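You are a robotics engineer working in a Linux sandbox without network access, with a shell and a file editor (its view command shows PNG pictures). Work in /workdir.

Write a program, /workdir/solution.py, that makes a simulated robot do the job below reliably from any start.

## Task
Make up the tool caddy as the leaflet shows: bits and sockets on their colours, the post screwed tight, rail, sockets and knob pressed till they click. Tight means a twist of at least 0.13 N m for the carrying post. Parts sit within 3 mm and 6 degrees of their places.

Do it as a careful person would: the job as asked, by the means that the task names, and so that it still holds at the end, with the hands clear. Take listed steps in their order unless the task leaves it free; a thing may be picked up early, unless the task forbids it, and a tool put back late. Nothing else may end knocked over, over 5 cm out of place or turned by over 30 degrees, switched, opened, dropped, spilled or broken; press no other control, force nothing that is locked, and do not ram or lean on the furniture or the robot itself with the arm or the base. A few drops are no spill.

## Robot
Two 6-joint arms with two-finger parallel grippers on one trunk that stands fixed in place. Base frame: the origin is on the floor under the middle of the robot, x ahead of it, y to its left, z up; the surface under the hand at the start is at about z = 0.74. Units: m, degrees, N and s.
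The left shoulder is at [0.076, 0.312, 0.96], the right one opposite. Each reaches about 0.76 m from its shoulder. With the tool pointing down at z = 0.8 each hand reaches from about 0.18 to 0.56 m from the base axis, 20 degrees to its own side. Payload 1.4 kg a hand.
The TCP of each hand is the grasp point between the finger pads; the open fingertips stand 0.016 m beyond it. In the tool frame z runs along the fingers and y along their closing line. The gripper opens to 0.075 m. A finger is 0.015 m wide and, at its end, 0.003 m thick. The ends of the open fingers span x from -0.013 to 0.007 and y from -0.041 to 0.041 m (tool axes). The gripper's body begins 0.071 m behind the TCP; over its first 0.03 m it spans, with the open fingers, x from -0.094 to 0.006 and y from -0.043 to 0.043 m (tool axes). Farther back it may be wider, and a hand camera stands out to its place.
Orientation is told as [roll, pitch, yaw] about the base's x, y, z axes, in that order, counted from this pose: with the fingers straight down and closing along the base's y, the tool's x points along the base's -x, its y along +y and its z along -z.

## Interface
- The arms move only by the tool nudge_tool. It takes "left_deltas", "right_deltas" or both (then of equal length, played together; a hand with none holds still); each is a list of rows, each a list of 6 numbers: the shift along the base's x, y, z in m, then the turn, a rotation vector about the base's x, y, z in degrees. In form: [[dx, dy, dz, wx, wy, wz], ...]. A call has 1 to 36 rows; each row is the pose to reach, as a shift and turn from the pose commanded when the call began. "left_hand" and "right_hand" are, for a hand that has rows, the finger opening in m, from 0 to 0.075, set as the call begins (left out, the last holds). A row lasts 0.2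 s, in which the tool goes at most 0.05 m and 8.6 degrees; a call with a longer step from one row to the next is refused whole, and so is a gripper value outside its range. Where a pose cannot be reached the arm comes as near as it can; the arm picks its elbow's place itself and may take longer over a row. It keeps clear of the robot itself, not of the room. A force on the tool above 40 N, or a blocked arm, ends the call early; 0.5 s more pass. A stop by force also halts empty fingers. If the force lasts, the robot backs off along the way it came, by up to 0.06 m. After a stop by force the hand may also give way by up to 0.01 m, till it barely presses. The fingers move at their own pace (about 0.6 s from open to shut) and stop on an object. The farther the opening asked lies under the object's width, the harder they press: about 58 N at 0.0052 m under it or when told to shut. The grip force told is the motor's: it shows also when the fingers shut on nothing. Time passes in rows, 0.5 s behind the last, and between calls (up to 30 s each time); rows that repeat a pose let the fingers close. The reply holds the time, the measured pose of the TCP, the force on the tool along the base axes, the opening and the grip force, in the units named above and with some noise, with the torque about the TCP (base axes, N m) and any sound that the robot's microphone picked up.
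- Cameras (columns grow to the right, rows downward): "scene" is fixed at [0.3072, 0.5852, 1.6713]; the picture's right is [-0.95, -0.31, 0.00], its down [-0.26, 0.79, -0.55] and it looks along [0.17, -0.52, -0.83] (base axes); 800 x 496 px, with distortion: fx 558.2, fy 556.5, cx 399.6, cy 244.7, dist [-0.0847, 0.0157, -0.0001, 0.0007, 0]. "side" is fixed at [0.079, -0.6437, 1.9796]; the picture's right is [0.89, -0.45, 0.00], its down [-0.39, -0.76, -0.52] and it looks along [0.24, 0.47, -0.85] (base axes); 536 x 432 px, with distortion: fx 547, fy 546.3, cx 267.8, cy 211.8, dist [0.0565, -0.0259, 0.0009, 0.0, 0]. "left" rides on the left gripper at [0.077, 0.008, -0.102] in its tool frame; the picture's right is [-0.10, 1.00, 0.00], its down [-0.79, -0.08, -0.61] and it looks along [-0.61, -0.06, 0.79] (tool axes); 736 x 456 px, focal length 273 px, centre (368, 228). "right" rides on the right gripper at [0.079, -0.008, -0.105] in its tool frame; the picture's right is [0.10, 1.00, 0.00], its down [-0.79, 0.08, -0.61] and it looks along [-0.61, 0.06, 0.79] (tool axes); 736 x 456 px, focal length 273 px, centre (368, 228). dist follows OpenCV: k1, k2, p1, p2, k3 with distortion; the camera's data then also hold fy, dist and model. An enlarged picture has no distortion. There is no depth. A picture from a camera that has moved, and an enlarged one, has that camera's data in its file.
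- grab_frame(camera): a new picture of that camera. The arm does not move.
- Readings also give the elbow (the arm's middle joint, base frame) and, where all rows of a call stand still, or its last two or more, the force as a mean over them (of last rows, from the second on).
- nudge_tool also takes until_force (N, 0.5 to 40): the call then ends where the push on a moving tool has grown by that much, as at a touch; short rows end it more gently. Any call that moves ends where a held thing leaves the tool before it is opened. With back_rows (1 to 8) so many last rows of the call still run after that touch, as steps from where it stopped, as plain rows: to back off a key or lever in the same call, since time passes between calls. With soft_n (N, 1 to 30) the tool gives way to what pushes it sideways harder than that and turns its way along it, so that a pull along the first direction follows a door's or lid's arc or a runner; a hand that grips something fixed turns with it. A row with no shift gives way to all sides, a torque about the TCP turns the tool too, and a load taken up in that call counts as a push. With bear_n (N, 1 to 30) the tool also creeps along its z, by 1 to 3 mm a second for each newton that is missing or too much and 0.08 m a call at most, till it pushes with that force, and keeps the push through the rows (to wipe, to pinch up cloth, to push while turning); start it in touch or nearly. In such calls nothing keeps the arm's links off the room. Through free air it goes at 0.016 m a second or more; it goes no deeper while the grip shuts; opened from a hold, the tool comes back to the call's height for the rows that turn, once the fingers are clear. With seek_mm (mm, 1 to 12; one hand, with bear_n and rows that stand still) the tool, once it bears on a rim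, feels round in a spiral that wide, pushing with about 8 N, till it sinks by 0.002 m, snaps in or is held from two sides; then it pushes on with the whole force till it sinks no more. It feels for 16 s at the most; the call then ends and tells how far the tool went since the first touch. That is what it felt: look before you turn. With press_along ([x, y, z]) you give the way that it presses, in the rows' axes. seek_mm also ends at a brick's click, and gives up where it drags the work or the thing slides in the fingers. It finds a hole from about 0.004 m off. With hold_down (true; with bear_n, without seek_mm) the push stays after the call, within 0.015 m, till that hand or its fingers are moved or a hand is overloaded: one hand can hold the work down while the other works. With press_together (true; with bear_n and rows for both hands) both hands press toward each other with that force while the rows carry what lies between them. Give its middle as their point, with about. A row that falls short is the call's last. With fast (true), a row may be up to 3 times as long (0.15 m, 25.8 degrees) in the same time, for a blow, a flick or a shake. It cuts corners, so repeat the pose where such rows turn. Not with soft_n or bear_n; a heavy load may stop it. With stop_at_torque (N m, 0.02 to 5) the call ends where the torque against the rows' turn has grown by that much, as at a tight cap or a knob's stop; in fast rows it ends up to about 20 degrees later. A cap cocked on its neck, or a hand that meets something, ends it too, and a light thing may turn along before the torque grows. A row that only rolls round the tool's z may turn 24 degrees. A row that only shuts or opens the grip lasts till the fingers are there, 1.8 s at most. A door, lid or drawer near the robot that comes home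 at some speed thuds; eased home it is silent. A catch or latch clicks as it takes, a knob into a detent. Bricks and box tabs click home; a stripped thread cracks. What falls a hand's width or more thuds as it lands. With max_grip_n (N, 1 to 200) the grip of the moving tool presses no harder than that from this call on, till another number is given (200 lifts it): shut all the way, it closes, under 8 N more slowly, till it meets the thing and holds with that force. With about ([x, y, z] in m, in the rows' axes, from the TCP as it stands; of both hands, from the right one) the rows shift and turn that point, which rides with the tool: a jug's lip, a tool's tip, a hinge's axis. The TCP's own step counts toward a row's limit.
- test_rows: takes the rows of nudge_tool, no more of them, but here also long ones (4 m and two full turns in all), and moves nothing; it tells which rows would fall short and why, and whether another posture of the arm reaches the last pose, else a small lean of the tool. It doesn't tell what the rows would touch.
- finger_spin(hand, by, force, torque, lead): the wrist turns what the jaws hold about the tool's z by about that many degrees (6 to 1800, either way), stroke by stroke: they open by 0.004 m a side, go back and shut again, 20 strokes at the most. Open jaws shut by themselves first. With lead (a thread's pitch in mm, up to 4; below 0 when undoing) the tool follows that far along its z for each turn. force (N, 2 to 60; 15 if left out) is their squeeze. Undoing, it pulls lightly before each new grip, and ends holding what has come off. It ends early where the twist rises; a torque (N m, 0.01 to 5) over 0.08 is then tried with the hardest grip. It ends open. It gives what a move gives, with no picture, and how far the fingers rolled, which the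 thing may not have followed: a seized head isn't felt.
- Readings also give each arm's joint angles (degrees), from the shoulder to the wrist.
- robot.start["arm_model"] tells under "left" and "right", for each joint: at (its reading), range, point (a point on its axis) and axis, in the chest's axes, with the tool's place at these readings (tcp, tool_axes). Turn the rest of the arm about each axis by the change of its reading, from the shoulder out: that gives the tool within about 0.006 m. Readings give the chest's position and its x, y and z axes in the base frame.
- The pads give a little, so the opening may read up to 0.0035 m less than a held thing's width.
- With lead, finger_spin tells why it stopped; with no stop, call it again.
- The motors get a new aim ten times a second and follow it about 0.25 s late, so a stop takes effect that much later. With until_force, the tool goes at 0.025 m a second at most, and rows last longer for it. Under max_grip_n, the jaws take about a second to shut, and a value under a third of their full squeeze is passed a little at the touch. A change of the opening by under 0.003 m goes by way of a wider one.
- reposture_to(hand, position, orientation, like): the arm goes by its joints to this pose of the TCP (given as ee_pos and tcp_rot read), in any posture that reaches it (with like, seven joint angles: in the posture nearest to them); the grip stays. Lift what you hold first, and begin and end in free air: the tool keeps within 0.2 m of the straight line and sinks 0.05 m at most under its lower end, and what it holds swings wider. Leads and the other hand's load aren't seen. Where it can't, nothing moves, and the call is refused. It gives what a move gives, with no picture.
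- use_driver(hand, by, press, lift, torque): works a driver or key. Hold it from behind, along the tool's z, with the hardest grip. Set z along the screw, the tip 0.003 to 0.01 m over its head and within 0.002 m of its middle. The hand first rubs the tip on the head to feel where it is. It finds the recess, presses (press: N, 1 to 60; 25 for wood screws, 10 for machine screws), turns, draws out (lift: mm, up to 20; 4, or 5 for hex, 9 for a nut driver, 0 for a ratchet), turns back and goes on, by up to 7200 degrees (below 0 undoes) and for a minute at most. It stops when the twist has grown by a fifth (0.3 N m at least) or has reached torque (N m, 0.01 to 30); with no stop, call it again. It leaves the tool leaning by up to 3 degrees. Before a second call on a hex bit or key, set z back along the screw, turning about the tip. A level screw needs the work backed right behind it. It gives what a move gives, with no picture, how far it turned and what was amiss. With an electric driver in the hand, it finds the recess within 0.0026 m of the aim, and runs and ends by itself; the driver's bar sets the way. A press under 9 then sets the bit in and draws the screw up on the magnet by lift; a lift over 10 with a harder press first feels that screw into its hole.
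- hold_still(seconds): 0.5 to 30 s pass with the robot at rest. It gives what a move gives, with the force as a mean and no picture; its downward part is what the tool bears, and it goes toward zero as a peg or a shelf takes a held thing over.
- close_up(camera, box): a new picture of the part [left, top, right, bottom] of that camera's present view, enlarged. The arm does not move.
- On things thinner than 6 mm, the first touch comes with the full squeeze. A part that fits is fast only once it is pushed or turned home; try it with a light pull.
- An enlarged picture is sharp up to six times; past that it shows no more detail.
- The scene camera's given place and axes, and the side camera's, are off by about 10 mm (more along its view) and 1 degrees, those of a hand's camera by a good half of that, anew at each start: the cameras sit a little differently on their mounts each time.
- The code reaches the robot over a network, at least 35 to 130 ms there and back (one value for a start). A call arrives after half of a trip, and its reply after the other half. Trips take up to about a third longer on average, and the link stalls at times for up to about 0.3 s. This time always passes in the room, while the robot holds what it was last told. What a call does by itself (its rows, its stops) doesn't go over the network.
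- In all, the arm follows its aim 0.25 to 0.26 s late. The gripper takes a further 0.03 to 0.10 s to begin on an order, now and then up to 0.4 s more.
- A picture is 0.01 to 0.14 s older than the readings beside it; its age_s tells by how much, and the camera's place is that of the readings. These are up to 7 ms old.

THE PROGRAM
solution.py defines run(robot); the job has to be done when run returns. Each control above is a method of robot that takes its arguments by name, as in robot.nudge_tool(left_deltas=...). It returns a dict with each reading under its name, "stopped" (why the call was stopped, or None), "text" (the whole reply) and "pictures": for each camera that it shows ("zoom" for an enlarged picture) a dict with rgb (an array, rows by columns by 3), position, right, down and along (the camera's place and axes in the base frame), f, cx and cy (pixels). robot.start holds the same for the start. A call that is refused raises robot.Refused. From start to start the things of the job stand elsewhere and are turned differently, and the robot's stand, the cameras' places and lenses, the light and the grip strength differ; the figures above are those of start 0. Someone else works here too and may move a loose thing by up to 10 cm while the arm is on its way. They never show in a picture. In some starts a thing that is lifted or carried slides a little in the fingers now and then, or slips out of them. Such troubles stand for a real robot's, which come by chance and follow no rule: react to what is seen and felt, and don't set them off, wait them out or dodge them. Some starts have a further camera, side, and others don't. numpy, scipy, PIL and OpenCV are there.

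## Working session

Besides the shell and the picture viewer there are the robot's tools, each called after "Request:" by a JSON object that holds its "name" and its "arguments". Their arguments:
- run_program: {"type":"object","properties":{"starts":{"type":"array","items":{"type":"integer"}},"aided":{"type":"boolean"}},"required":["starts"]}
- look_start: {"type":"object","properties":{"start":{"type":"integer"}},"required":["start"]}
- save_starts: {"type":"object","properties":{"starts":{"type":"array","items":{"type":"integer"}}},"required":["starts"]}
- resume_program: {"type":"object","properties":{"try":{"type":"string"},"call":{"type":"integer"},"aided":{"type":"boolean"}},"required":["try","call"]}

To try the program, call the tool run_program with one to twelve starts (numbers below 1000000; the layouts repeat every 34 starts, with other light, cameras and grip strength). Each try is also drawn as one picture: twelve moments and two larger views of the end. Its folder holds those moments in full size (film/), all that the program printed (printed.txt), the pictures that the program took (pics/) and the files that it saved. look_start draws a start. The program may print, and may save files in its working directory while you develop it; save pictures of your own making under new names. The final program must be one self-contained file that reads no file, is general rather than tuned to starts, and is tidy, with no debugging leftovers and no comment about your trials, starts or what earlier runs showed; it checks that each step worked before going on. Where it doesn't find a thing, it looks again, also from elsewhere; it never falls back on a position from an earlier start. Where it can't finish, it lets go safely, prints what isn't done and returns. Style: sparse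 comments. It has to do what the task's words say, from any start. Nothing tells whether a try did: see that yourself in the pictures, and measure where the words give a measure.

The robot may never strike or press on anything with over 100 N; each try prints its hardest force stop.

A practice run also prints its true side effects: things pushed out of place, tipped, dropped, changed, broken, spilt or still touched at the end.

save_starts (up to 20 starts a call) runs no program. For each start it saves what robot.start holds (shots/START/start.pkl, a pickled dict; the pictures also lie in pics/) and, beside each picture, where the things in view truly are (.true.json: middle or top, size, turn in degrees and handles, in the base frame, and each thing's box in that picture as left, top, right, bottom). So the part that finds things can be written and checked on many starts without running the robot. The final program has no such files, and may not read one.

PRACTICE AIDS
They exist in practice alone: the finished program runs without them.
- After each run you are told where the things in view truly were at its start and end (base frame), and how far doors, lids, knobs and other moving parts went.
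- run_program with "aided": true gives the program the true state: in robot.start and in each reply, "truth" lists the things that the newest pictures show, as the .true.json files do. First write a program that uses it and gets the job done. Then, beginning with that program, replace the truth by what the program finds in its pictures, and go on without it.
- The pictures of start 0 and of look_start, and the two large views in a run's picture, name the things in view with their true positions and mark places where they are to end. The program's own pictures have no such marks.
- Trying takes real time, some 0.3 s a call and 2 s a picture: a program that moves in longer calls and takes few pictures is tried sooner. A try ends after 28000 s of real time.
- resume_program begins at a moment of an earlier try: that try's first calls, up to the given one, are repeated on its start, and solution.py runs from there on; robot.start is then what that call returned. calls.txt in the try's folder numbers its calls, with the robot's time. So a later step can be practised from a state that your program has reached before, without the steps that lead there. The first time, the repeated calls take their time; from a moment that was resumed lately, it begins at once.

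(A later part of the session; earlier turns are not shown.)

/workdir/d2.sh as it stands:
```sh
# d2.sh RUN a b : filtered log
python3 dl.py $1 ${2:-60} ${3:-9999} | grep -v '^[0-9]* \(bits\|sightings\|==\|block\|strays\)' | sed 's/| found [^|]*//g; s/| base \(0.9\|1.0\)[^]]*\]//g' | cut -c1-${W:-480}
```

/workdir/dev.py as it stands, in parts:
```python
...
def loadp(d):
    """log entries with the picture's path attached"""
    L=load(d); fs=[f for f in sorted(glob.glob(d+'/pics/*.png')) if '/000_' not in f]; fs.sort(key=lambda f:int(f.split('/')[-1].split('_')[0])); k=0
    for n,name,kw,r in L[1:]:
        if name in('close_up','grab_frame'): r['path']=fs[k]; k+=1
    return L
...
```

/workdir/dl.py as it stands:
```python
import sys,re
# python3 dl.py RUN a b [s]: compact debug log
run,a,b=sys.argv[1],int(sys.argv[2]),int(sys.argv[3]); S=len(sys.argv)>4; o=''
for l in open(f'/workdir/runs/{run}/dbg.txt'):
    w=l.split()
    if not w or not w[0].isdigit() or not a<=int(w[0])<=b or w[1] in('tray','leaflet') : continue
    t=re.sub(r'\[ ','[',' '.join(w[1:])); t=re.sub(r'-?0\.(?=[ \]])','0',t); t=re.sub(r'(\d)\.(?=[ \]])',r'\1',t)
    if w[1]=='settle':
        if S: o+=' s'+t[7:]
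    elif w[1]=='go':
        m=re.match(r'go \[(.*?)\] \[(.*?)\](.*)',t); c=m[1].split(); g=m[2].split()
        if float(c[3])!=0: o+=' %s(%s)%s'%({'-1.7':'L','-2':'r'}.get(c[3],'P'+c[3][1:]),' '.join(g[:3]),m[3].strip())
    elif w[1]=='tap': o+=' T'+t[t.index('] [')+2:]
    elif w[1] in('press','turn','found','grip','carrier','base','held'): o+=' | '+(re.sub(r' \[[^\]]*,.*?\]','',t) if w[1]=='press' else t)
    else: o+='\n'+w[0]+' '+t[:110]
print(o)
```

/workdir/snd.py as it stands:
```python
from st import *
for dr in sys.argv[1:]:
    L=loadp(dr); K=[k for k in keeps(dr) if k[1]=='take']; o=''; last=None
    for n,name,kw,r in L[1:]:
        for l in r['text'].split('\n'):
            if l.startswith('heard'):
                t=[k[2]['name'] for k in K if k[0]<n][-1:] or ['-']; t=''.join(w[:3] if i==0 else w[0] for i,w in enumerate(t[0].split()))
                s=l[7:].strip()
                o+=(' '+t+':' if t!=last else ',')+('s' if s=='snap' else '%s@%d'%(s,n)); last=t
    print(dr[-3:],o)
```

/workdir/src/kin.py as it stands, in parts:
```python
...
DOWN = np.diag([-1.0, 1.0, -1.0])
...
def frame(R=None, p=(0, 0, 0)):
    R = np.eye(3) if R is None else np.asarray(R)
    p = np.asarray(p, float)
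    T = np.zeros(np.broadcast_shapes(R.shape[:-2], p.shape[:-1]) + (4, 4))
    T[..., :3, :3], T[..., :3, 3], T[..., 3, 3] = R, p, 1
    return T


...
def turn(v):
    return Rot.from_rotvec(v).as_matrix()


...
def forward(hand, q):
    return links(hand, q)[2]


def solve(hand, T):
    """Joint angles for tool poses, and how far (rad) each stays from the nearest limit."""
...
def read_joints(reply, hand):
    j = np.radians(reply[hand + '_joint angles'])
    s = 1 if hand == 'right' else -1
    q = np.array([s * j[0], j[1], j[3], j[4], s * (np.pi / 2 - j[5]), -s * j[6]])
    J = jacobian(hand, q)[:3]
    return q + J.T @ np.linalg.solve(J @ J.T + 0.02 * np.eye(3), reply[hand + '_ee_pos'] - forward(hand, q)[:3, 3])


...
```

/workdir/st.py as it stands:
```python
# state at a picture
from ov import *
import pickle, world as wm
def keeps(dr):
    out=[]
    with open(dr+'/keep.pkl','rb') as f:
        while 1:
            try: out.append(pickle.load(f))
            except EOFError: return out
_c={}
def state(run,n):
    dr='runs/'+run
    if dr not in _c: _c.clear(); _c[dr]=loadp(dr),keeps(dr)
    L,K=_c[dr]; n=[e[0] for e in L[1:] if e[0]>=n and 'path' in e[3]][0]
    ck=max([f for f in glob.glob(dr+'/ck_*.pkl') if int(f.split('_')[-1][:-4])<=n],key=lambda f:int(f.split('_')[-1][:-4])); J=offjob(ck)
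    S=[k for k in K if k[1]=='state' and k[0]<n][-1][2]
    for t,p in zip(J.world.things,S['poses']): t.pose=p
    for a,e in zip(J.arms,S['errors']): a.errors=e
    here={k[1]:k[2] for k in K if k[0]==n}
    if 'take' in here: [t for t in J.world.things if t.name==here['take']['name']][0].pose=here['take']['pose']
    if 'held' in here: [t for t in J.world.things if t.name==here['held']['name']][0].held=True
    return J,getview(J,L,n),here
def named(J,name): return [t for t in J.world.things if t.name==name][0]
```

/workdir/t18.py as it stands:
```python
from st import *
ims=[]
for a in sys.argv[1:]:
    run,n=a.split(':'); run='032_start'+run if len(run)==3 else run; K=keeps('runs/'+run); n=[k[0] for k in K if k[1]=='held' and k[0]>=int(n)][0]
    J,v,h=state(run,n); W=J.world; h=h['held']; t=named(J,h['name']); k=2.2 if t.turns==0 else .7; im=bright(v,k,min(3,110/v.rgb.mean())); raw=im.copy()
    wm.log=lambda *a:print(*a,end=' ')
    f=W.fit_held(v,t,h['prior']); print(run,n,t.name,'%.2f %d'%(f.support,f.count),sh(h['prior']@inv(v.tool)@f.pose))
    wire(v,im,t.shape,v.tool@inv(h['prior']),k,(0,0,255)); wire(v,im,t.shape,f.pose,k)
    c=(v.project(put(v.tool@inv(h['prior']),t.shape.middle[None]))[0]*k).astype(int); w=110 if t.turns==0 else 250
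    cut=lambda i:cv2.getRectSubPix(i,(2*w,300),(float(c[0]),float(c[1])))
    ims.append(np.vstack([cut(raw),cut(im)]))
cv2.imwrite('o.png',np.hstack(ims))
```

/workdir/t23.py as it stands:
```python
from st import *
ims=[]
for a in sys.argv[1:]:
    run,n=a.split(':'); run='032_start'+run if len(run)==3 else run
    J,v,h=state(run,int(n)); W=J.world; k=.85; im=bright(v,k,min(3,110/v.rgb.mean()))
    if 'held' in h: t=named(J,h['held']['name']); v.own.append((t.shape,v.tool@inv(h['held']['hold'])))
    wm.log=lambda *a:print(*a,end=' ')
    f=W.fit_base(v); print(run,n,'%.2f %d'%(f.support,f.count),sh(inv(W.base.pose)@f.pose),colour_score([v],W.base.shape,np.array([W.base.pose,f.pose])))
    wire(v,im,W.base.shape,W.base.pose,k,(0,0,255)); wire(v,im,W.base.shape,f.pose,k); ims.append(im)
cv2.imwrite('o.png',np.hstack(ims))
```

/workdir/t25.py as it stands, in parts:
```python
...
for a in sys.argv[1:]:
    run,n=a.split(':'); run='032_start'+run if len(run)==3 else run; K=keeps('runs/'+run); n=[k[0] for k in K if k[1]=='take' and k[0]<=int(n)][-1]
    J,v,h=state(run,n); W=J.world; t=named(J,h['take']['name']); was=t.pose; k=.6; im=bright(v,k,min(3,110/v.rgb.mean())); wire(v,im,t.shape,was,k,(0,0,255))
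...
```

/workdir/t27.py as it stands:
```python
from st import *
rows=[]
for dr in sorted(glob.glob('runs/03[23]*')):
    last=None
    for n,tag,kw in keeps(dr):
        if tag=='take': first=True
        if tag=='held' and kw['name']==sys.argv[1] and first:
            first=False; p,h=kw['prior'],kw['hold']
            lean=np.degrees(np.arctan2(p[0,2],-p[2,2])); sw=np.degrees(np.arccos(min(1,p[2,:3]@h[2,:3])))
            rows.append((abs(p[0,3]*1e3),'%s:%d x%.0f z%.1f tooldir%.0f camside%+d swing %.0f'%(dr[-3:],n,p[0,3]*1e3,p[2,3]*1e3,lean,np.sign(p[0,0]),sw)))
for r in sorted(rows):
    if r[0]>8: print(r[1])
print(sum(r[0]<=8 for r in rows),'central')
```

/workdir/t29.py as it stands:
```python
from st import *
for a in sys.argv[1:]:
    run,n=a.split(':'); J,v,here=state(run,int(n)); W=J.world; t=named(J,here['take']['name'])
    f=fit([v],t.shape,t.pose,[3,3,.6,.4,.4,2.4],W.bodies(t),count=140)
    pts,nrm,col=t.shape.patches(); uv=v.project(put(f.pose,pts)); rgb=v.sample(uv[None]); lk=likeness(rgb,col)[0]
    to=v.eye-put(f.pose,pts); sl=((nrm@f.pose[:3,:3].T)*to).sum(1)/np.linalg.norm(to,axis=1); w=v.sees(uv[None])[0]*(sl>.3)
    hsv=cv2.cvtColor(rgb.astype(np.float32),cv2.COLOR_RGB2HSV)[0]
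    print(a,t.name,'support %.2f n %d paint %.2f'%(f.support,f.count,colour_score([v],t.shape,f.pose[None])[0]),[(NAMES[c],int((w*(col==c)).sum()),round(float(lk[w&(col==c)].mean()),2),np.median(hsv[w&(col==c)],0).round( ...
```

Request:
{"name": "resume_program", "arguments": {"try": "033_start124", "call": 187}}

```text
start 124: the program ran to its end; ended at 384 s after 39 calls; force stops 2, the hardest at 40 N; side effects: none; picture: runs/035_start124/film.png
truly, at the start (base frame, m): caddy base middle [0.506, 0.035, 0.757], turned -91.0 degrees; bit holder middle [0.58, 0.335, 0.754], turned -89.0 degrees; red ringed bit middle [0.466, 0.29, 0.769], turned -89.0 degrees; orange ringed bit middle [0.51, 0.327, 0.769], turned -89.0 degrees; yellow ringed bit middle [0.464, 0.398, 0.769], turned -89.0 degrees; green ringed bit middle [0.509, 0.363, 0.769], turned -89.0 degrees; blue ringed bit middle [0.511, 0.291, 0.769], turned -89.0 degrees; purple ringed bit middle [0.465, 0.362, 0.769], turned -89.0 degrees; white ringed bit middle [0.509, 0.399, 0.769], turned -89.0 degrees; black ringed bit middle [0.465, 0.326, 0.769], turned -89.0 degrees; pocket level middle [0.349, 0.302, 0.751], turned 126.0 degrees; bit driver middle [0.588, -0.423, 0.753], turned -101.0 degrees; socket rail middle [0.521, -0.16, 0.753], turned 0.0 degrees; red ringed socket middle [0.635, -0.194, 0.758], turned 92.0 degrees; orange ringed socket middle [0.419, -0.312, 0.758], turned 110.0 degrees; yellow ringed socket middle [0.516, -0.293, 0.758], turned -116.0 degrees
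truly, at the end (base frame, m): caddy base middle [0.428, 0.06, 0.757], turned -91.0 degrees; bit holder middle [0.58, 0.335, 0.754], turned -89.0 degrees; red ringed bit middle [0.466, 0.29, 0.769], turned -89.0 degrees; orange ringed bit middle [0.51, 0.327, 0.769], turned -89.0 degrees; yellow ringed bit middle [0.464, 0.398, 0.769], turned -89.0 degrees; green ringed bit middle [0.509, 0.363, 0.769], turned -89.0 degrees; blue ringed bit middle [0.511, 0.291, 0.769], turned -89.0 degrees; purple ringed bit middle [0.465, 0.362, 0.769], turned -89.0 degrees; white ringed bit middle [0.509, 0.399, 0.769], turned -89.0 degrees; black ringed bit middle [0.465, 0.326, 0.769], turned -89.0 degrees; pocket level middle [0.457, 0.132, 0.767], turned 89.0 degrees; bit driver middle [0.585, -0.393, 0.753], turned -81.0 degrees; socket rail middle [0.514, -0.148, 0.753], turned 2.0 degrees; red ringed socket middle [0.629, -0.178, 0.758], turned 94.0 degrees; orange ringed socket middle [0.417, -0.302, 0.758], turned 112.0 degrees; yellow ringed socket middle [0.513, -0.28, 0.758], turned -114.0 degrees
half cmd [-50.  50.  35.  65.   0.   0.] meas [-50.  50.  35.  65.   0.   0.] [ 5 -5  2]  []
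try  cmd [-50.  55.  25.  70.   0.   0.] meas [-50.  53.  28.  68.   0.  -0.] [-4  4 -2]  []
half cmd [-35.  57.  35.  55.   0.   0.] meas [-35.  57.  36.  55.   0.  -0.] [-4  4 -3]  []
try  cmd [-35.  62.  25.  60.   0.   0.] meas [-35.  60.  34.  59.   0.  -0.] [-29  20 -11]  []
 cmd [-35.  45.  60.  50.   0.   0.] meas [-35.  61.  36.  59.  -0.  -0.] [ 4 -3  2] stopped in row 1 (ri []
half cmd [-25.  50.  35.  65.   0.   0.] meas [-25.  49.  37.  64.   0.  -0.] [-4  3 -3]  []
try  cmd [-25.  55.  25.  70.   0.   0.] meas [-25.  55.  33.  63.   0.  -0.] [ 3 -1  0] stopped in row 6 (ri []
half cmd [-13.  15.  35.  65.   0.   0.] meas [-13.  14.  36.  64.   0.   0.] [2 1 1]  []
try  cmd [-13.  20.  25.  70.   0.   0.] meas [-13.  18.  28.  68.   0.  -0.] [-1  0 -2]  []
half cmd [-13.  37.  35.  65.   0.   0.] meas [-13.  36.  36.  64.   0.   0.] [-5  2 -4]  []
try  cmd [-13.  42.  25.  70.   0.   0.] meas [-13.  41.  29.  68.   0.   0.] [-12   3  -9]  []
half cmd [-13.  65.  35.  40.   0.   0.] meas [-13.  63.  38.  38.   0.   0.] [-5  2 -1]  []
try  cmd [-13.  70.  25.  45.   0.   0.] meas [-13.  67.  38.  42.   0.   0.] [-39   9  -7]  []
half cmd [-13.  71.  35.  25.   0.   0.] meas [-13.  69.  44.  25.   0.   0.] [-4  1  0]  []
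try  cmd [-13.  76.  25.  30.   0.   0.] meas [-13.  72.  38.  28.   0.   0.] [-4  1  0]  []
half cmd [20. 50. 35. 65.  0.  0.] meas [22. 47. 48. 62. -1. -2.] [-3 -1 -2]  []
try  cmd [20. 55. 25. 70.  0.  0.] meas [22. 50. 42. 64. -1. -2.] [-2  0  0]  []
half cmd [35. 50. 35. 65.  0.  0.] meas [38. 50. 43. 64. -1. -2.] [-3 -1 -1]  []
try  cmd [35. 55. 25. 70.  0.  0.] meas [38. 53. 37. 67. -1. -2.] [-1  0 -1]  []
```

```bash
cd /workdir && for p in holder level driver; do echo $p; python3 t27.py $p | awk '{printf "%s %s s%s; ", $1,$2,$NF}'; echo; done; python3 t29.py 033_start124:186 033_start125:806 033_start125:848 033_start127:101 033_start130:307 033_start132:115 033_start133:261; for s in 123 125 126 127 132; do grep -H "TROUBLE\|press again" runs/033_start$s/dbg.txt | cut -c15-100; done; python3 snd.py runs/033*
```

```text
holder
117:803 x-17 s3; 127:637 x-20 s0; 110:583 x-20 s1; 126:552 x20 s0; 117:822 x-20 s0; 125:647 x-20 s4; 121:650 x-41 s0; 126:526 x47 s3; 19 central scentral; 
level
110:140 x-11 s0; 118:195 x-12 s1; 114:95 x-12 s5; 129:94 x-12 s0; 118:170 x-13 s6; 128:155 x-13 s1; 111:124 x-22 s1; 116:115 x-23 s0; 113:186 x-24 s0; 129:77 x-24 s0; 115:149 x-31 s3; 115:170 x-31 s0; 120:262 x-40 s0; 113:163 x42 s2; 23 central scentral; 
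driver
132:171 x-43 s0; 110:163 x-43 s0; 115:308 x-43 s0; 128:178 x-44 s2; 111:146 x-44 s1; 133:314 x-45 s0; 127:174 x-45 s0; 126:133 x-45 s0; 117:118 x-45 s0; 133:333 x-45 s0; 132:193 x-45 s1; 123:165 x-45 s2; 114:136 x-45 s1; 114:155 x-45 s1; 120:304 x-45 s0; 131:217 x-45 s0; 118:217 x-45 s1; 122:151 x-45 s0; 125:153 x-45 s1; 131:198 x-45 s0; 121:124 x-45 s2; 120:322 x-46 s0; 123:187 x-46 s0; 129:154 x-46 s0; 113:211 x-46 s0; 116:138 x-46 s1; 130:161 x-46 s1; 112:148 x-46 s0; 119:122 x-46 s1; 0 central scentral; 
033_start124:186 driver support 0.56 n 176 paint 0.76 [('black', 9, 0.7, [203.47999572753906, 0.25999999046325684, 57.0]), ('mint', 12, 0.8, [144.80999755859375, 0.7099999785423279, 125.5]), ('steel', 13, 1.0, [159.42999267578125, 0.12999999523162842, 109.0])]
033_start125:806 white bit support 0.65 n 130 paint 0.44 [('white', 10, 0.25, [32.939998626708984, 0.3100000023841858, 128.5]), ('steel', 14, 0.72, [33.06999969482422, 0.30000001192092896, 93.5])]
033_start125:848 white bit support 0.25 n 125 paint 0.41 [('white', 15, 0.22, [34.38999938964844, 0.41999998688697815, 190.0]), ('steel', 17, 0.7, [34.70000076293945, 0.4300000071525574, 126.0])]
033_start127:101 level support 0.97 n 107 paint 0.10 [('amber', 11, 0.27, [39.66999816894531, 0.5799999833106995, 210.0]), ('lime', 18, 0.0, [94.19999694824219, 0.17000000178813934, 235.5])]
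033_start130:307 knob support 0.09 n 127 paint 0.13 [('brick', 27, 0.15, [198.75, 0.10000000149011612, 140.0])]
033_start132:115 driver support 0.03 n 177 paint 0.13 [('black', 9, 0.0, [211.3000030517578, 0.1899999976158142, 126.0]), ('mint', 11, 0.0, [211.1999969482422, 0.1899999976158142, 134.0]), ('steel', 14, 1.0, [212.39999389648438, 0.18000000715255737, 138.5])]
033_start133:261 driver support 0.22 n 177 paint 0.24 [('black', 9, 0.25, [216.0, 0.07999999821186066, 105.0]), ('mint', 11, 0.0, [216.0, 0.05999999865889549, 140.0]), ('steel', 13, 1.0, [207.69000244140625, 0.09000000357627869, 127.0])]
123/dbg.txt: 338 TROUBLE knob it touches too early
123/dbg.txt: 534 TROUBLE yellow socket it does not go in
123/dbg.txt: 867 TROUBLE purple bit it does not go in
125/dbg.txt: 127 TROUBLE level it does not go in
125/dbg.txt: 398 TROUBLE red socket it does not go in
125/dbg.txt: 509 TROUBLE yellow socket it does not go in
125/dbg.txt: 643 TROUBLE holder the arm does not get there
125/dbg.txt: 647 TROUBLE holder the base has shifted
125/dbg.txt: 806 TROUBLE white bit it is not where it was
125/dbg.txt: 848 TROUBLE white bit it is not where it was
126/dbg.txt: 537 TROUBLE holder it has shifted
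126/dbg.txt: 783 TROUBLE black bit it does not go in
127/dbg.txt: 101 TROUBLE level it is not where it was
127/dbg.txt: 569 TROUBLE purple socket it does not go in
132/dbg.txt:  95 TROUBLE level it lands too high
132/dbg.txt: 115 TROUBLE driver it is not where it was
122  kno:s
123  kno:s rai:s reds:s oras:s yels:s gres:s blus:s purs:s
124 
125  kno:s rai:s reds:s oras:s yels:s gres:s blus:s purs:s
126  kno:s rai:s reds:s oras:s yels:s gres:s blus:s purs:s
127  kno:s rai:s reds:s oras:s yels:s gres:s blus:s purs:s
128  kno:s
129  kno:s
130 
131  kno:s
132  kno:s rai:s reds:s oras:s yels:s gres:s blus:s purs:s
133  kno:s
```

```bash
cd /workdir && grep -H " sight 0\.[0-4]" runs/03[23]*/dbg.txt | sed 's/runs.03._start//; s/.dbg.txt//' | awk '{printf "%s%s %s; ", $1,$2,$4}'; echo; cat t25.py; sed -i "s/'032_start'+/run_of(/" t25.py
```

```text
110:595 0.06; 110:637 0.43; 110:733 0.43; 110:784 0.24; 110:849 0.35; 110:886 0.21; 110:928 0.19; 111:366 0.05; 111:869 0.25; 111:968 0.43; 112:745 0.24; 113:108 0.05; 113:197 0.36; 113:849 0.39; 113:962 0.37; 113:1023sight [-0.6; 113:1056sight [; 113:1219sight [-6.; 113:1379sight [-0.2; 115:190 0.30; 115:256 0.28; 115:297 0.29; 115:881 0.41; 115:1071sight [-11.1; 115:1112sight [-2.5; 115:1153sight [-7.4; 115:1338sight [; 116:126 0.47; 117:1052sight [-10.9; 117:1054sight [-0.4; 117:1081sight [-12.2; 118:205 0.46; 119:110 0.49; 119:329 0.44; 120:65 0.05; 120:145 0.39; 121:107 0.47; 121:246 0.49; 122:168 0.45; 123:152 0.44; 123:202 0.42; 124:186 0.27; 125:806 0.31; 125:848 0.03; 126:147 0.49; 126:718 0.48; 127:101 0.30; 127:142 0.30; 127:164 0.45; 127:887 0.46; 128:65 0.00; 128:167 0.42; 128:191 0.48; 129:167 0.44; 130:152 0.36; 130:177 0.47; 130:307 0.00; 131:207 0.48; 131:234 0.46; 132:82 0.47; 132:115 0.00; 132:157 0.41; 132:180 0.41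; 133:261 0.02; 
from st import *
from t6 import TN
ims=[]
for a in sys.argv[1:]:
    run,n=a.split(':'); run='032_start'+run if len(run)==3 else run; K=keeps('runs/'+run); n=[k[0] for k in K if k[1]=='take' and k[0]<=int(n)][-1]
    J,v,h=state(run,n); W=J.world; t=named(J,h['take']['name']); was=t.pose; k=.6; im=bright(v,k,min(3,110/v.rgb.mean())); wire(v,im,t.shape,was,k,(0,0,255))
    for d,tl in ((3,.4),(8,1),(8,4)):
        sure,p=W.examine(t,was,[v],d,tl); print(run[-3:],n,d,tl,'%.2f'%sure,'paint %.2f'%colour_score([v],t.shape,p[None])[0],sh(inv(was)@p))
        if d==3: wire(v,im,t.shape,p,k,(0,255,0))
    wire(v,im,t.shape,p,k); ims.append(im)
while len(ims)%3: ims.append(ims[0]*0)
cv2.imwrite('o.png',np.vstack([np.hstack(ims[i:i+3]) for i in range(0,len(ims),3)]))
```

```bash
cd /workdir && W=620 bash d2.sh 033_start125 795 900; W=700 bash d2.sh 033_start125 60 135;  W=600 bash d2.sh 033_start125 625 660
```

```text
 L(-0.3 0.9 14.9) r(-0.4 -0.2 8.6) P3(-0.4 -0.3 1.1) 
802 seated purple bit 0.67 [-1.2 -0.5 2.8 -0.1 0 0 ]
802 take white bit left -2.4 final tilt 23 [0.477 0.241 0.744]
806 sight 0.31 [2 5 -0.1 0 0 0 ]
806 TROUBLE white bit it is not where it was
844 find base 0.89 [1.1 0.5 -0.3 0 -0.2 -0.1]
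844 take white bit left -2.3 final tilt 23 [0.482 0.133 0.744]
848 sight 0.03 [0 -1.1 0 0 0 0 ]
848 TROUBLE white bit it is not where it was

63 drag [-0.07 0.02] ['green socket']
63 take green socket right -2.9 staging tilt 0 [0.348 -0.206 0.741]
65 sight 0.82 [-0.9 -0.2 0.4 0 0 0 ] | grip 20.7 of 21.8 [0.3 -0.7 0.7 0.1 -0.1 0.1] | held 0.95 174 [-0.6 0.6 0.5 0.1 -0.1 0 ]
76 tip 0.5 P1(1.2 -0.4 1.3)
81 drag [-0.07 0.02] []
81 take base right -0.6 staging tilt 0 [0.503 -0.118 0.74 ]  | grip 31.0 of 31.0 [-0.1 -0.7 1.6 0.2 -0.3 0 ] 
98 take level left -2.0 final tilt 16 [0.319 0.154 0.74 ]
101 still moving
103 sight 0.88 [1.5 -0.2 -0.6 -0.2 -0.1 0.3] | grip 14.9 of 16.0 [0.2 -0.2 0.7 0 -0.1 0.2] | held 0.97 77 [0.4 -0.6 0.1 -0.1 -0.6 1.1]
113 tip -0.5 | base first 0.85  L(1.1 -10.8 10.6) L(-17.1 -19.7 6.9) L(10.8 13.4 7.9) L(0.5 -9.8 10.3) L(4.5 13.5 9) L(-19.8 -23.8 2.9)
127 TROUBLE level it does not go in | held 0.97 77 [0.1 -0.1 -0.1 -0.1 0 0.2]
131 tip -0.5  L(-4.9 2.7 7.6) P4(0.1 -0.2 -1.8)
 
628 seated purple socket 0.81 [-0.8 -0.2 1.4 0 0.2 0 ]
628 take holder left -1.4 final tilt 8 [0.552 0.184 0.745]
632 sight 0.52 [1.5 3.1 -0.9 0 0.2 -0.6] | grip 23.7 of 24.0 [0.2 -0.3 0.5 0 -0.1 0.2]
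640 stop out of reach
641 relax [5 -5.3 12.4 1.9 1.2 -0.4] None
642 short [-0.0691 -0.0199 -0.0378 0.0308 0.204 -0.0952]
643 relax [4.5 5.9 -1.7 -1.1 0.9 -0.3] None
643 TROUBLE holder the arm does not get there | held 0.92 250 [-2.4 0.3 -2.5 0 3.9 1.4]
647 tip -0.7 | base first 0.25 
647 TROUBLE holder the base has shifted | held 0.93 249 [0 0 0 0 0 0]
651 tip -0.7  L(6.1 -4.5 9.9) P4(-0.4 -0.4 1) 
660 seated holder 0.59 [-0.9 0.7 1.6 -0.3 -0.4 0 ]
660 take red bit left -0.8 final tilt 0 [0.443 0.129 0.744]
```

```bash
cd /workdir && sed -i "s/run='032_start'+run if len(run)==3 else run/run=max(glob.glob('runs\/*_start'+run))[5:] if len(run)==3 else run/" t18.py t23.py t25.py; python3 - <<'E'
s=open('/workdir/t25.py').read(); print('glob' in s)
E
cat > tj.py <<'E'
# commanded vs measured joints
from st import *
from scipy.spatial.transform import Rotation as Rot
run,a,b=sys.argv[1],int(sys.argv[2]),int(sys.argv[3])
L=loadp(max(glob.glob('runs/*_start'+run)) if len(run)==3 else 'runs/'+run); cmd={h:forward(h,read_joints(L[0][3],h)) for h in ('left','right')}
for e in L[1:]:
    r=e[3]; h=None
    if e[1]=='reposture_to': h=e[2]['hand']; cmd[h]=frame(Rot.from_euler('xyz',e[2]['orientation'],degrees=True).as_matrix()@DOWN,e[2]['position'])
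    if e[1]=='nudge_tool':
        h='left' if 'left_deltas' in e[2] else 'right'; w=np.array(e[2][h+'_deltas'])[-1]; cmd[h]=frame(turn(np.radians(w[3:]))@cmd[h][:3,:3],cmd[h][:3,3]+w[:3])
    if h and a<=e[0]<=b:
        print(e[0],h[0],np.degrees(solve(h,cmd[h])[0]).round().astype(int),(np.degrees(read_joints(r,h)-solve(h,cmd[h])[0])).round().astype(int),(np.array(r[h+'_ee_pos'])*1e3).round().astype(int),np.round(r[h+'_wrist_force']).astype(int),'%.0f'%(r[h+'_opening']*1e3),[l[:170] for l in r['text'].split('\n') if not l.startswith(('left','chest','right','clock','stops'))] or '')
E
python3 tj.py 125 111 134; python3 tj.py 125 637 650
```

```text
False
111 l [-39  62  40  63 -12 -48] [ 0  0  1 -1  0  0] [478 -40 845] [1 0 0] 15 
112 l [-39  63  46  56 -12 -48] [0 0 1 0 0 0] [477 -40 809] [-5  4 -1] 15 
114 l [-39  65  45  56 -12 -49] [ 0 -1  1 -1  0  0] [477 -45 804] [ 5 -4  0] 15 
115 l [-39  65  45  56 -12 -49] [0 0 0 0 0 1] [477 -45 801] [-2  2  1] 15 
116 l [-37  77  25  71 -22 -51] [ 0 -2  1  0  0  0] [470 -42 794] [ 4 -3  3] 15 
117 l [-40  64  47  55 -12 -49] [0 1 0 0 0 0] [471 -43 797] [ 2 -1 -1] 15 
118 l [-38  78  25  75 -15 -51] [ 0 -1  0 -1  0  0] [461 -28 789] [-3  2  3] 15 
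119 l [-39  64  46  56 -12 -50] [ 0  0  1  1 -1  0] [466 -38 794] [-1  2  0] 15 
120 l [-40  59  63  35  -9 -49] [ 0 -1  0  1  0  0] [487 -54 795] [0 0 5] 15 
121 l [-39  75  25  66 -12 -49] [ 0 -1  3 -1  0  0] [488 -54 801] [-4  4 -1] 15 
122 l [-37  77  25  70 -22 -51] [ 0 -2  1  0  0  0] [471 -42 793] [ 3 -2  4] 15 
123 l [-40  68  39  59 -12 -49] [0 0 1 0 0 0] [478 -49 797] [ 7 -4 -2] 15 
124 l [-42  64  53  46  -2 -49] [ 0 -2  1 -1 -1  0] [486 -50 795] [-5  4  3] 15 
125 l [-39  75  25  66 -12 -49] [ 0 -1  2 -1  0  0] [486 -52 797] [-4  3  0] 15 
126 l [-38  78  25  75 -15 -51] [ 0 -1  1  0  0  0] [457 -26 785] [ 0 -1  4] 15 
127 l [-39  65  45  56 -12 -50] [ 0  1  1  3 -1  0] [461 -30 788] [ 2 -2  0] 15 
128 l [-39  64  40  62 -12 -50] [ 0  1 -1  0 -1  0] [478 -43 830] [-4  3 -1] 15 
129 l [-39  64  40  62 -12 -49] [ 0  1 -1  1 -1  0] [477 -44 830] [0 0 1] 15 
130 l [-39  64  44  57 -12 -49] [ 0  1 -1  1  0  0] [476 -42 807] [ 0 -1  0] 15 
132 l [-39  65  44  56 -12 -50] [0 0 1 0 0 0] [479 -44 801] [ 2 -2  0] 15 
133 l [-42  60  60  43  -2 -49] [ 0  0 -1  1  0  0] [478 -42 794] [-2  1 -1] 15 
134 l [-39  68  46  55 -13 -49] [ 0 -1 -1 -1  1  0] [480 -45 784] [-1  1  3] 15 
637 l [-14  67  47  59  -7 -69] [ 0  1 -2  1  0  0] [573 192 772] [ 0  0 -1] 40 
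638 l [-14  67  47  59  -7 -69] [ 0  1 -1  1  0  0] [573 192 772] [1 0 0] 24 
639 l [-14  60  25  83  -7 -69] [ 0  2 -5 -6  0  0] [609 184 940] [ 2 -1 -2] 24 
640 l [-52  60  25  83  -5 -37] [ 19   6  -8  -3  -1 -17] [527  25 918] [-1  1 -4] 24 
641 l [-32  62  25  76  -6 -54] [  0   7 -11   7   0   0] [523  27 904] [ 0  1 -1] 24 
642 l [-52  63  47  60  -5 -37] [ 5 -3 -1 -5  8 -1] [458 -77 850] [9 8 9] 24 
643 l [-47  60  46  55   3 -37] [0 0 0 0 1 0] [463 -72 852] [-4  4 -2] 24 
644 l [-47  59  25  76   3 -37] [1 5 0 0 1 0] [451 -56 898] [-1  3 -2] 23 
645 l [-52  59  25  83  -5 -37] [ 0  0 -1 -1  0  0] [386 -91 935] [1 0 0] 24 
646 l [-52  63  47  60  -5 -37] [ 0 -2  0  2  0  0] [388 -96 831] [-2  2  6] 24 
648 l [-52  59  25  83  -5 -37] [ 0  0  1 -1  0  0] [381 -87 929] [-2  4 -3] 24 
649 l [-56  50  41  75  -5 -27] [ 0  1 -2  0  0  0] [ 343 -106  946] [-1  1 -1] 24 
650 l [-56  52  68  45  -5 -27] [0 0 0 1 0 0] [ 339 -106  812] [-2  2  0] 24 
```

```bash
cd /workdir && grep -H " stop \| short " runs/03[23]*/dbg.txt | grep -v start124 | cut -c6-110; python3 - <<'E'
from st import *
L=loadp('runs/033_start125')
for e in L[1:]:
    if e[0]==640: print([l for l in e[3]['text'].split('\n') if 'reach' in l])
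E
for a in "123 515 560" "123 850 885" "125 375 420" "125 490 530" "126 765 806" "127 550 590" "132 80 112" "123 325 345"; do set -- $a; echo "-- $1"; python3 dl.py 033_start$1 $2 $3 | tr '\n' ' ' | sed 's/[0-9]* tip [-0-9.]*//g; s/ seated .*//' | cut -c1-1150; echo; done
```

```text
032_start110/dbg.txt: 287 stop stopped in row 16 (right hand): the torque grew by the amount asked; the c
032_start111/dbg.txt: 265 stop stopped in row 11 (right hand): the torque grew by the amount asked; the c
032_start112/dbg.txt: 263 stop stopped in row 18 (left hand): the torque grew by the amount asked; the co
032_start113/dbg.txt: 335 stop stopped in row 12 (right hand): the torque grew by the amount asked; the c
032_start113/dbg.txt:1057 stop out of reach
032_start114/dbg.txt: 276 stop stopped in row 23 (left hand): the torque grew by the amount asked; the co
032_start114/dbg.txt: 285 stop stopped in row 4 (left hand): the torque grew by the amount asked; the com
032_start114/dbg.txt: 707 stop stopped in row 8 (right hand): the held thing left the tool; the commanded
032_start114/dbg.txt: 759 stop stopped in row 1 (right hand): the held thing left the tool; the commanded
032_start115/dbg.txt: 412 stop stopped in row 21 (right hand): the torque grew by the amount asked; the c
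032_start115/dbg.txt: 502 stop out of reach
032_start115/dbg.txt: 505 stop out of reach
032_start115/dbg.txt: 507 stop out of reach
032_start115/dbg.txt: 509 stop out of reach
032_start115/dbg.txt: 511 stop out of reach
032_start115/dbg.txt: 513 stop out of reach
032_start115/dbg.txt: 515 stop out of reach
032_start115/dbg.txt: 517 stop out of reach
032_start115/dbg.txt: 519 stop out of reach
032_start115/dbg.txt: 521 stop out of reach
032_start115/dbg.txt: 523 stop out of reach
032_start115/dbg.txt: 525 stop out of reach
032_start117/dbg.txt: 221 stop stopped in row 17 (right hand): the torque grew by the amount asked; the c
032_start119/dbg.txt: 239 stop stopped in row 23 (left hand): the torque grew by the amount asked; the co
032_start120/dbg.txt: 443 stop stopped in row 13 (right hand): the torque grew by the amount asked; the c
032_start120/dbg.txt: 761 stop stopped in row 1 (left hand): the held thing left the tool; the commanded 
032_start120/dbg.txt: 812 stop stopped in row 1 (left hand): the held thing left the tool; the commanded 
032_start121/dbg.txt: 231 stop stopped in row 18 (right hand): the torque grew by the amount asked; the c
033_start122/dbg.txt: 266 stop stopped in row 13 (right hand): the torque grew by the amount asked; the c
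033_start122/dbg.txt: 349 short [-0.0274 -0.0194 -0.0639 -0.0437  0.1822 -0.043 ]
033_start125/dbg.txt: 271 stop stopped in row 19 (right hand): the torque grew by the amount asked; the c
033_start125/dbg.txt: 640 stop out of reach
033_start125/dbg.txt: 642 short [-0.0691 -0.0199 -0.0378  0.0308  0.204  -0.0952]
033_start126/dbg.txt: 246 stop stopped in row 20 (right hand): the torque grew by the amount asked; the c
033_start127/dbg.txt: 291 stop stopped in row 3 (right hand): the torque grew by the amount asked; the co
033_start128/dbg.txt: 294 stop stopped in row 20 (right hand): the torque grew by the amount asked; the c
033_start129/dbg.txt: 280 stop stopped in row 23 (right hand): the torque grew by the amount asked; the c
033_start130/dbg.txt: 292 stop stopped in row 10 (right hand): the torque grew by the amount asked; the c
033_start131/dbg.txt: 335 stop stopped in row 17 (left hand): the torque grew by the amount asked; the co
033_start131/dbg.txt: 407 stop out of reach
033_start132/dbg.txt: 304 stop stopped in row 22 (right hand): the torque grew by the amount asked; the c
['left hand out of reach, approached as far as the arm can: row 5 (row 5: joint 4 at its end (1 is at the shoulder); short by 0.01 m and 0.0 degrees)']
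-- 123
 r(-2.9 -1 8.4) L(-1.7 1.4 8.6) r(-2.3 1.2 8.6) r(-0.4 0.3 8) r(-2.4 1.2 8.1) r(-0.8 0 8.4) r(-0.9 -0.2 8.7) r(-0.6 0.1 8.1) r(0.2 -0.4 8.7) L(-0.7 -0.1 9) r(-0.6 0 8.2) r(-1.1 -0.4 9.1) r(-1.2 0 8.2) r(-1.6 -0.3 8.4) r(-2.2 -1 8.2) r(-2.6 -1.2 8.3) r(-4.3 -3.8 8.5) 534 TROUBLE yellow socket it does not go in | held 0.84 66 [-0.2 0.1 -0.1 0 0.4 0 ]  | base 0.93 179 [-0.5 0.3 -0.1 -0.4 0 0 ] | carrier 0.65 87 [-0.4 -0.2 0.4 0 0 0.3] L(-0.1 -0.6 8.6) r(-0.1 -0.4 8.1) r(-0.2 -0.5 7.8) r(-0.4 -0.9 8) r(-1 -1.6 8.6) r(-1.3 -1.1 7.9) r(-1.6 -1.1 7.9) r(-2 -1.3 7.8) L(-0.9 2.3 8.8) r(-2.1 1.1 5.6) P4(-1.2 2 1.6) P8(-0.6 2 -3)CLICK | base 0.91 207 [0.7 1 0 -0.4 0.1 -0.1] 557

-- 123
 L(0.1 -0.4 10.5) P3(0.3 0.7 8.9) P6(0.8 0.2 8.5) L(-1.7 0 10.2) P3(-0.2 1 9) P6(-0.2 0.8 8.5) L(0.8 2.2 11.2) P3(2.1 2.6 8.6) P6(1 3.4 8.4) L(-0.8 0.5 10.4) P3(0.5 0.8 8.9) P6(0.6 0.8 8.6) 867 TROUBLE purple bit it does not go in | held 0.92 76 [-0.2 0 -0.5 0.2 1.1 0 ]  | base 0.95 194 [0.4 0.3 1.2 -0.3 0.2 -0.1] | carrier 0.86 164 [-0.6 -0.1 0.4 0 0 0.1] L(-0.1 -1.8 14) r(-0.2 -1.6 10.9) P3(0.5 -0.9 9.4) P6(1.2 -1.9 8.5) L(1.6 -1.5 12.7) P2.2(3.1 -0.3 8.8) P3(3 -0.4 -4.3) 

-- 125
 L(-1.4 1.6 7.5) r(-1.4 1.5 7.4) r(-1.2 1.6 7.5) r(0.9 1.7 7.6) r(1 2.5 7.5) r(1.5 1.8 7.5) L(-2.8 0.6 7.5) L(-0.6 0.5 7.5) r(-0.5 1.7 7.7) r(0 0.8 7.8) r(0.9 2.3 7.7) r(2.2 1.3 7.9) L(-1.6 -0.2 7.6) r(-0.3 0.2 7.4) r(-0.2 0.8 7.4) r(0 1.1 7.6) r(0 0.9 7.6) r(-0.3 1.4 7.4) r(-0.5 0.4 7.6) r(-3.2 2.6 7.9) 398 TROUBLE red socket it does not go in | held 0.93 194 [-0.3 0 0 0 -0.1 0 ]  | base 0.98 183 [-0.6 0.3 0.8 0.1 0 0.1] | carrier 0.56 174 [0.3 1 -0.1 0 0 -0.1] L(0.4 0.4 8.2) r(0.4 0.9 8.3) r(-0.2 2.1 8.4) r(-0.1 2.1 8.4) r(-0.2 1.5 8.3) r(-1 3.1 8.5) r(-2.3 4.6 8.8) r(-3.5 3.7 8.5) L(-2.4 2.3 8.2) r(-1.5 2.3 8.3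) r(-0.8 3.6 8.1) r(1.6 2.7 8.5) L(-0.3 1.2 8.3) 

-- 125
 L(-0.6 1.2 9.8) r(-0.2 1.8 9.8) r(1.3 3.3 10) L(-0.6 0.5 10.1) r(0.7 2.4 9.6) r(1.2 2.9 9.6) r(0.1 3.8 9.8) r(0.3 3.4 9.9) r(-0.4 3.9 10.1) r(-0.6 3.4 10) r(-2.1 3.2 9.5) L(-1 2.6 9.9) r(0.6 1.4 9.9) r(0.7 2.2 9.9) r(1.4 2.1 9.7) r(2.2 3.4 9.9) 509 TROUBLE yellow socket it does not go in | held 0.94 222 [-0.4 0 -0.1 0.1 0.6 0 ]  P1(3.5 1.1 0.1) 520 take yellow socket right -2.1 final tilt 8 [0.424 -0.319 0.744] 524 sight 0.70 [2.1 -1.4 0.3 0 0 0 ] 

-- 126
 r(1.3 -2.6 14.8) r(2.2 -2.6 14.8) L(0.5 -0.1 15) r(1.3 -0.1 14.8) r(1.4 -0.2 15) r(1.3 -0.3 15.1) r(1.2 -0.7 15.1) r(0.6 -0.8 14.9) r(-0.1 -1 15.1) r(-0.4 -1 15) L(0.4 0.7 15.1) r(0.6 -1.1 15.3) r(1.3 -2.1 14.9) r(1.4 -2.3 14.8) r(2.2 -2.6 15.1) r(2.6 -2.8 15) 783 TROUBLE black bit it does not go in | held first 0.79 | held 0.81 145 [-1 0.2 0.2 -0.1 0.8 0 ]  | base 0.90 128 [-1.5 -1.1 0.7 -0.1 0.3 0 ] | carrier 0.85 157 [-0.6 0.2 -0.1 0 0 0.3] L(0 -0.5 15.2) r(0.6 -0.3 14.7) r(2.2 0 11.6) P3(2.2 -0.5 -0.8) | base first 0.80 | base 0.91 123 [-0.3 0.3 1.4 -0.1 0.3 0 ] 796

-- 127
 r(-3.6 -2.2 8.9) L(-3.3 0.1 9) r(-2 -3.5 9.1) r(-1.8 -3.5 9.1) r(-1.4 -3.6 9) r(-1.1 -3.7 9) r(0 -4.1 8.9) r(0.9 -4.3 9) r(1.7 -4.4 9) L(0.4 -0.7 9.1) r(0.5 -0.7 8.7) r(0.3 -1 8.8) r(0.3 -1.1 8.9) r(-0.2 -0.8 8.9) r(-1.2 -1 8.9) r(-0.7 0.1 8.8) r(-2.5 -1.1 9) 569 TROUBLE purple socket it does not go in | held 0.95 204 [-0.3 -0.1 0.3 0 -0.8 0 ]  | base 0.85 165 [-0.5 0.6 -0.6 0.1 0.1 -0.1] | carrier 0.85 80 [0.4 -0.2 0 0 0 0.2] L(-0.2 -0.5 9.7) r(0.4 -0.2 9.2) r(-0.7 -1.1 9.4) r(-0.1 -1 9.4) r(-0.4 -1 9.4) r(-1.8 -1.2 8.9) r(-1.8 -1 9) r(-0.4 -1.3 9.4) L(-0.5 -0.8 9.6) r(0.2 -0.7 9.3) r(0.1 -0.9 9.4) r(0.6 -1.1 9.6) r(0.9 -0.9 9.4) r(1 -0.8 9.3) r(1.5 -1 9.6) 

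-- 132
 82 sight 0.47 [-1.1 -0.2 -1.4 0.4 -0.3 -0.7] | grip 15.1 of 16.0 [-0.3 1.2 0.6 0.1 0 0.1] | held 0.99 80 [-0.3 -0.1 -0.2 -0.4 -0.6 0.2]  | base 0.89 235 [0.1 0 0.4 -0.4 -0.2 -0.3] L(5.4 -6.1 15.8) 95 TROUBLE level it lands too high | held 0.99 79 [-0.1 0 0 0 0.2 0.1]  | base 0.90 220 [-0.4 1.2 1 -0.4 -0.3 0.1] L(-0.4 -8.9 10.2) L(-2.3 8.6 7.8) L(4.7 6.5 8.6) P4(0.1 -0.9 -1.6) | base 0.91 274 [1.6 -1 0.4 -0.3 -0.3 -0.1] 112

-- 123
 | grip 35.6 of 38.0 [1.7 -0.4 1.1 0 0 -0.1] | held 0.85 116 [-0.3 0.4 -2.5 0.2 -1.1 0 ]  P1(18.2 -11.2 17.1) 338 TROUBLE knob it touches too early 
```

```bash
cd /workdir && cat t24.py; python3 t24.py runs/032* | cut -c1-260 | tail -32; echo; python3 t24.py runs/033* | cut -c1-260 | tail -32; for s in 123 125 126 127 132; do grep " tip " runs/033_start$s/dbg.txt | awk '{printf "%s ",$3}'; echo; done
```

```text
from st import *
import collections
S=collections.defaultdict(list)
for dr in sys.argv[1:]:
    K=keeps(dr); cur=None; o=''
    for n,tag,kw in K+[(0,'take',{})]:
        if tag in('goal','take') and cur:
            g=cur[1]; lands=sum(abs(k['stroke'][8]+1.7)<1e-6 for k in g); name=cur[0].split()[-1]
            ok=g and (g[-1]['click'] or g[-1]['at'][2]<7.6 and g[-1]['stroke'][8]<0)
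            S[name].append((lands,len(g),ok,g[-1]['at'] if g else np.zeros(3))); cur=None
            if name=='socket': o+=' %d/%d%s(%.0f,%.0f)'%(lands,len(g),'' if ok else 'X',*g[-1]['at'][:2]) if g else ' -'
        if tag=='goal': cur=(kw['name'],[])
        if tag=='go' and cur: cur[1].append(kw)
    print(dr[-3:],o)
for k,v in S.items():
    ok=[x for x in v if x[2]]; print(k,len(v),'fail',len(v)-len(ok),'landings',np.bincount([x[0] for x in ok]),'at',np.mean([x[3] for x in ok],0).round(1),np.std([x[3] for x in ok],0).round(1))
110  1/4(-1,-1) 1/5(-2,-0) 2/12(1,1) 1/4(-2,-0) 3/22(2,-0) 3/23(-1,0)
111  1/5(-1,1) 1/4(2,-0) 1/7(0,-1) 1/4(0,-0) 2/13(1,1) 4/34X(-5,0) 1/4(-1,-1)
112  1/4(-3,1) 3/22(-1,2) 3/22(-0,2) 2/12(0,2) 2/13(-1,-0) 1/6(-1,0)
113  2/12(1,-0) 1/5(-2,-0) 2/11(-1,0) 1/4(-1,-0) 1/4(-0,0) 1/4(0,0)
114  1/4(-2,1) 4/29X(-4,0) 1/6(0,-1) 2/14(0,1) 4/36X(0,-0) 4/36X(2,1) 4/36X(-1,2) 4/37(-0,-0) 1/4(1,-1) 1/4(-0,-1) 3/23(-0,1)
115  1/6(-0,1) 1/4(-1,-1) 4/35X(2,1) 1/5(0,-0) 1/8(1,0) 1/4(-1,-1) 1/8(-1,0)
116 
117  1/5(-1,-0) 1/4(-0,1) 1/6(0,-0) 1/4(0,1) 1/5(-0,1) 2/12(-2,0)
118 
119  1/5(-1,-2) 1/3(-0,0) 1/5(-3,-1) 4/29(-1,-1) 1/4(0,1) 2/12(-1,-1)
120  1/9(-1,-2) 3/21(1,1) 1/4(-1,1) 1/3(1,-0) 4/35(1,-0) 1/4(1,1)
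121  2/12(-1,1) 3/26(-4,-0) 4/28X(-3,1) 1/4(-1,0) 1/5(-1,-0) 1/4(-2,-0) 1/5(1,-0)
level 12 fail 0 landings [ 0 11  1] at [ 0.   0.5 -0.4] [1.1 0.5 0.9]
driver 12 fail 0 landings [ 0 12] at [-0.3 -0.9  0.3] [0.8 0.8 0.5]
post 12 fail 0 landings [0 8 4] at [-0.1 -0.2  4.4] [0.9 0.8 0.3]
knob 11 fail 1 landings [0 8 1 1] at [ 0.5 -0.2 -1.5] [0.5 1.6 0.5]
rail 10 fail 0 landings [0 9 0 1] at [ 0.6 -0.4 -0.8] [1.2 0.6 0.6]
socket 68 fail 7 landings [ 0 41 10  7  3] at [-0.5  0.  -0.9] [1.2 0.8 1. ]
holder 14 fail 2 landings [ 0 10  0  0  0  1  1] at [-0.1  0.3  0.2] [1.1 0.5 0.9]
bit 87 fail 8 landings [ 0 72  4  1  2] at [ 0.8 -0.  -0.1] [1.4 1.7 1.7]

122 
123  1/7(-0,-1) 1/4(-3,-0) 4/34X(-5,-3) 2/13(-1,2) 1/4(-2,-1) 3/20(-3,2) 1/17(-1,-0)
124 
125  4/24X(-4,2) 4/27(-2,-1) 1/6(-2,0) 4/29(4,1) 1/4(-1,1) 1/3(1,-1) 1/4(-1,-1) 1/8(-0,-0)
126  1/4(-0,0) 1/8(1,2) 3/17(-1,-1) 2/11(-0,-0) 3/23(1,-1) 1/5(2,1)
127  2/12(-3,-1) 2/23(0,1) 1/4(0,-0) 1/3(-0,-1) 1/7(0,-0) 4/34X(-3,1) 3/22(1,1)
128 
129 
130 
131 
132  1/4(-1,-2) 1/5(0,1) 1/5(0,-1) 1/4(0,0) 1/4(-1,-0) 1/4(1,0)
133 
level 14 fail 2 landings [ 0 11  0  1] at [ 0.1  0.1 -0.9] [0.9 0.7 0.5]
driver 11 fail 0 landings [ 0 11] at [-0.3 -1.2  0.1] [0.7 0.9 1.2]
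post 11 fail 0 landings [0 9 0 2] at [-0.5  0.   4.4] [0.5 0.9 0.3]
knob 10 fail 0 landings [0 9 0 1] at [ 0.1 -0.4 -1.6] [0.4 0.8 0.9]
rail 6 fail 0 landings [0 6] at [ 1.1 -0.5 -1.3] [0.9 0.7 0.4]
socket 34 fail 3 landings [ 0 21  4  4  2] at [-0.4  0.  -1.1] [1.3 0.9 1.1]
holder 6 fail 0 landings [0 5 1] at [-0.2  0.2  1. ] [0.5 0.5 0.9]
bit 42 fail 2 landings [ 0 37  2  0  1] at [ 0.2 -0.1 -0.1] [1.  0.9 1.4]
0.8 0.7 0.7 0.4 0.5 0.4 0.7 0.8 0.4 0.4 0.5 0.6 0.4 0.4 0.8 0.6 0.8 1.0 0.3 1.0 0.4 0.3 
0.5 -0.5 -0.5 0.4 0.6 0.8 0.7 0.7 0.7 0.7 0.5 0.6 0.5 0.6 0.5 0.6 0.6 -0.7 -0.7 -0.7 -0.6 -0.8 -0.7 -0.7 -0.6 -0.8 0.9 
-0.7 -0.2 -0.7 -0.7 -0.7 -0.7 -0.7 -0.8 -0.7 -0.8 -0.9 -0.8 -0.8 -0.8 -0.6 -0.4 -0.5 -0.6 -0.7 -0.9 -0.6 -0.7 -0.5 
0.2 0.1 0.0 0.2 0.5 0.2 0.3 0.1 0.2 0.2 0.3 0.1 0.3 0.2 -0.1 0.2 0.2 0.1 -0.1 -0.1 -0.1 -0.1 -0.1 -0.2 
0.0 0.0 0.2 -0.1 0.3 0.3 0.3 0.3 0.2 0.3 0.6 0.2 0.2 -0.0 0.1 -0.1 -0.2 -0.2 -0.2 -0.2 0.1 -0.3 
```

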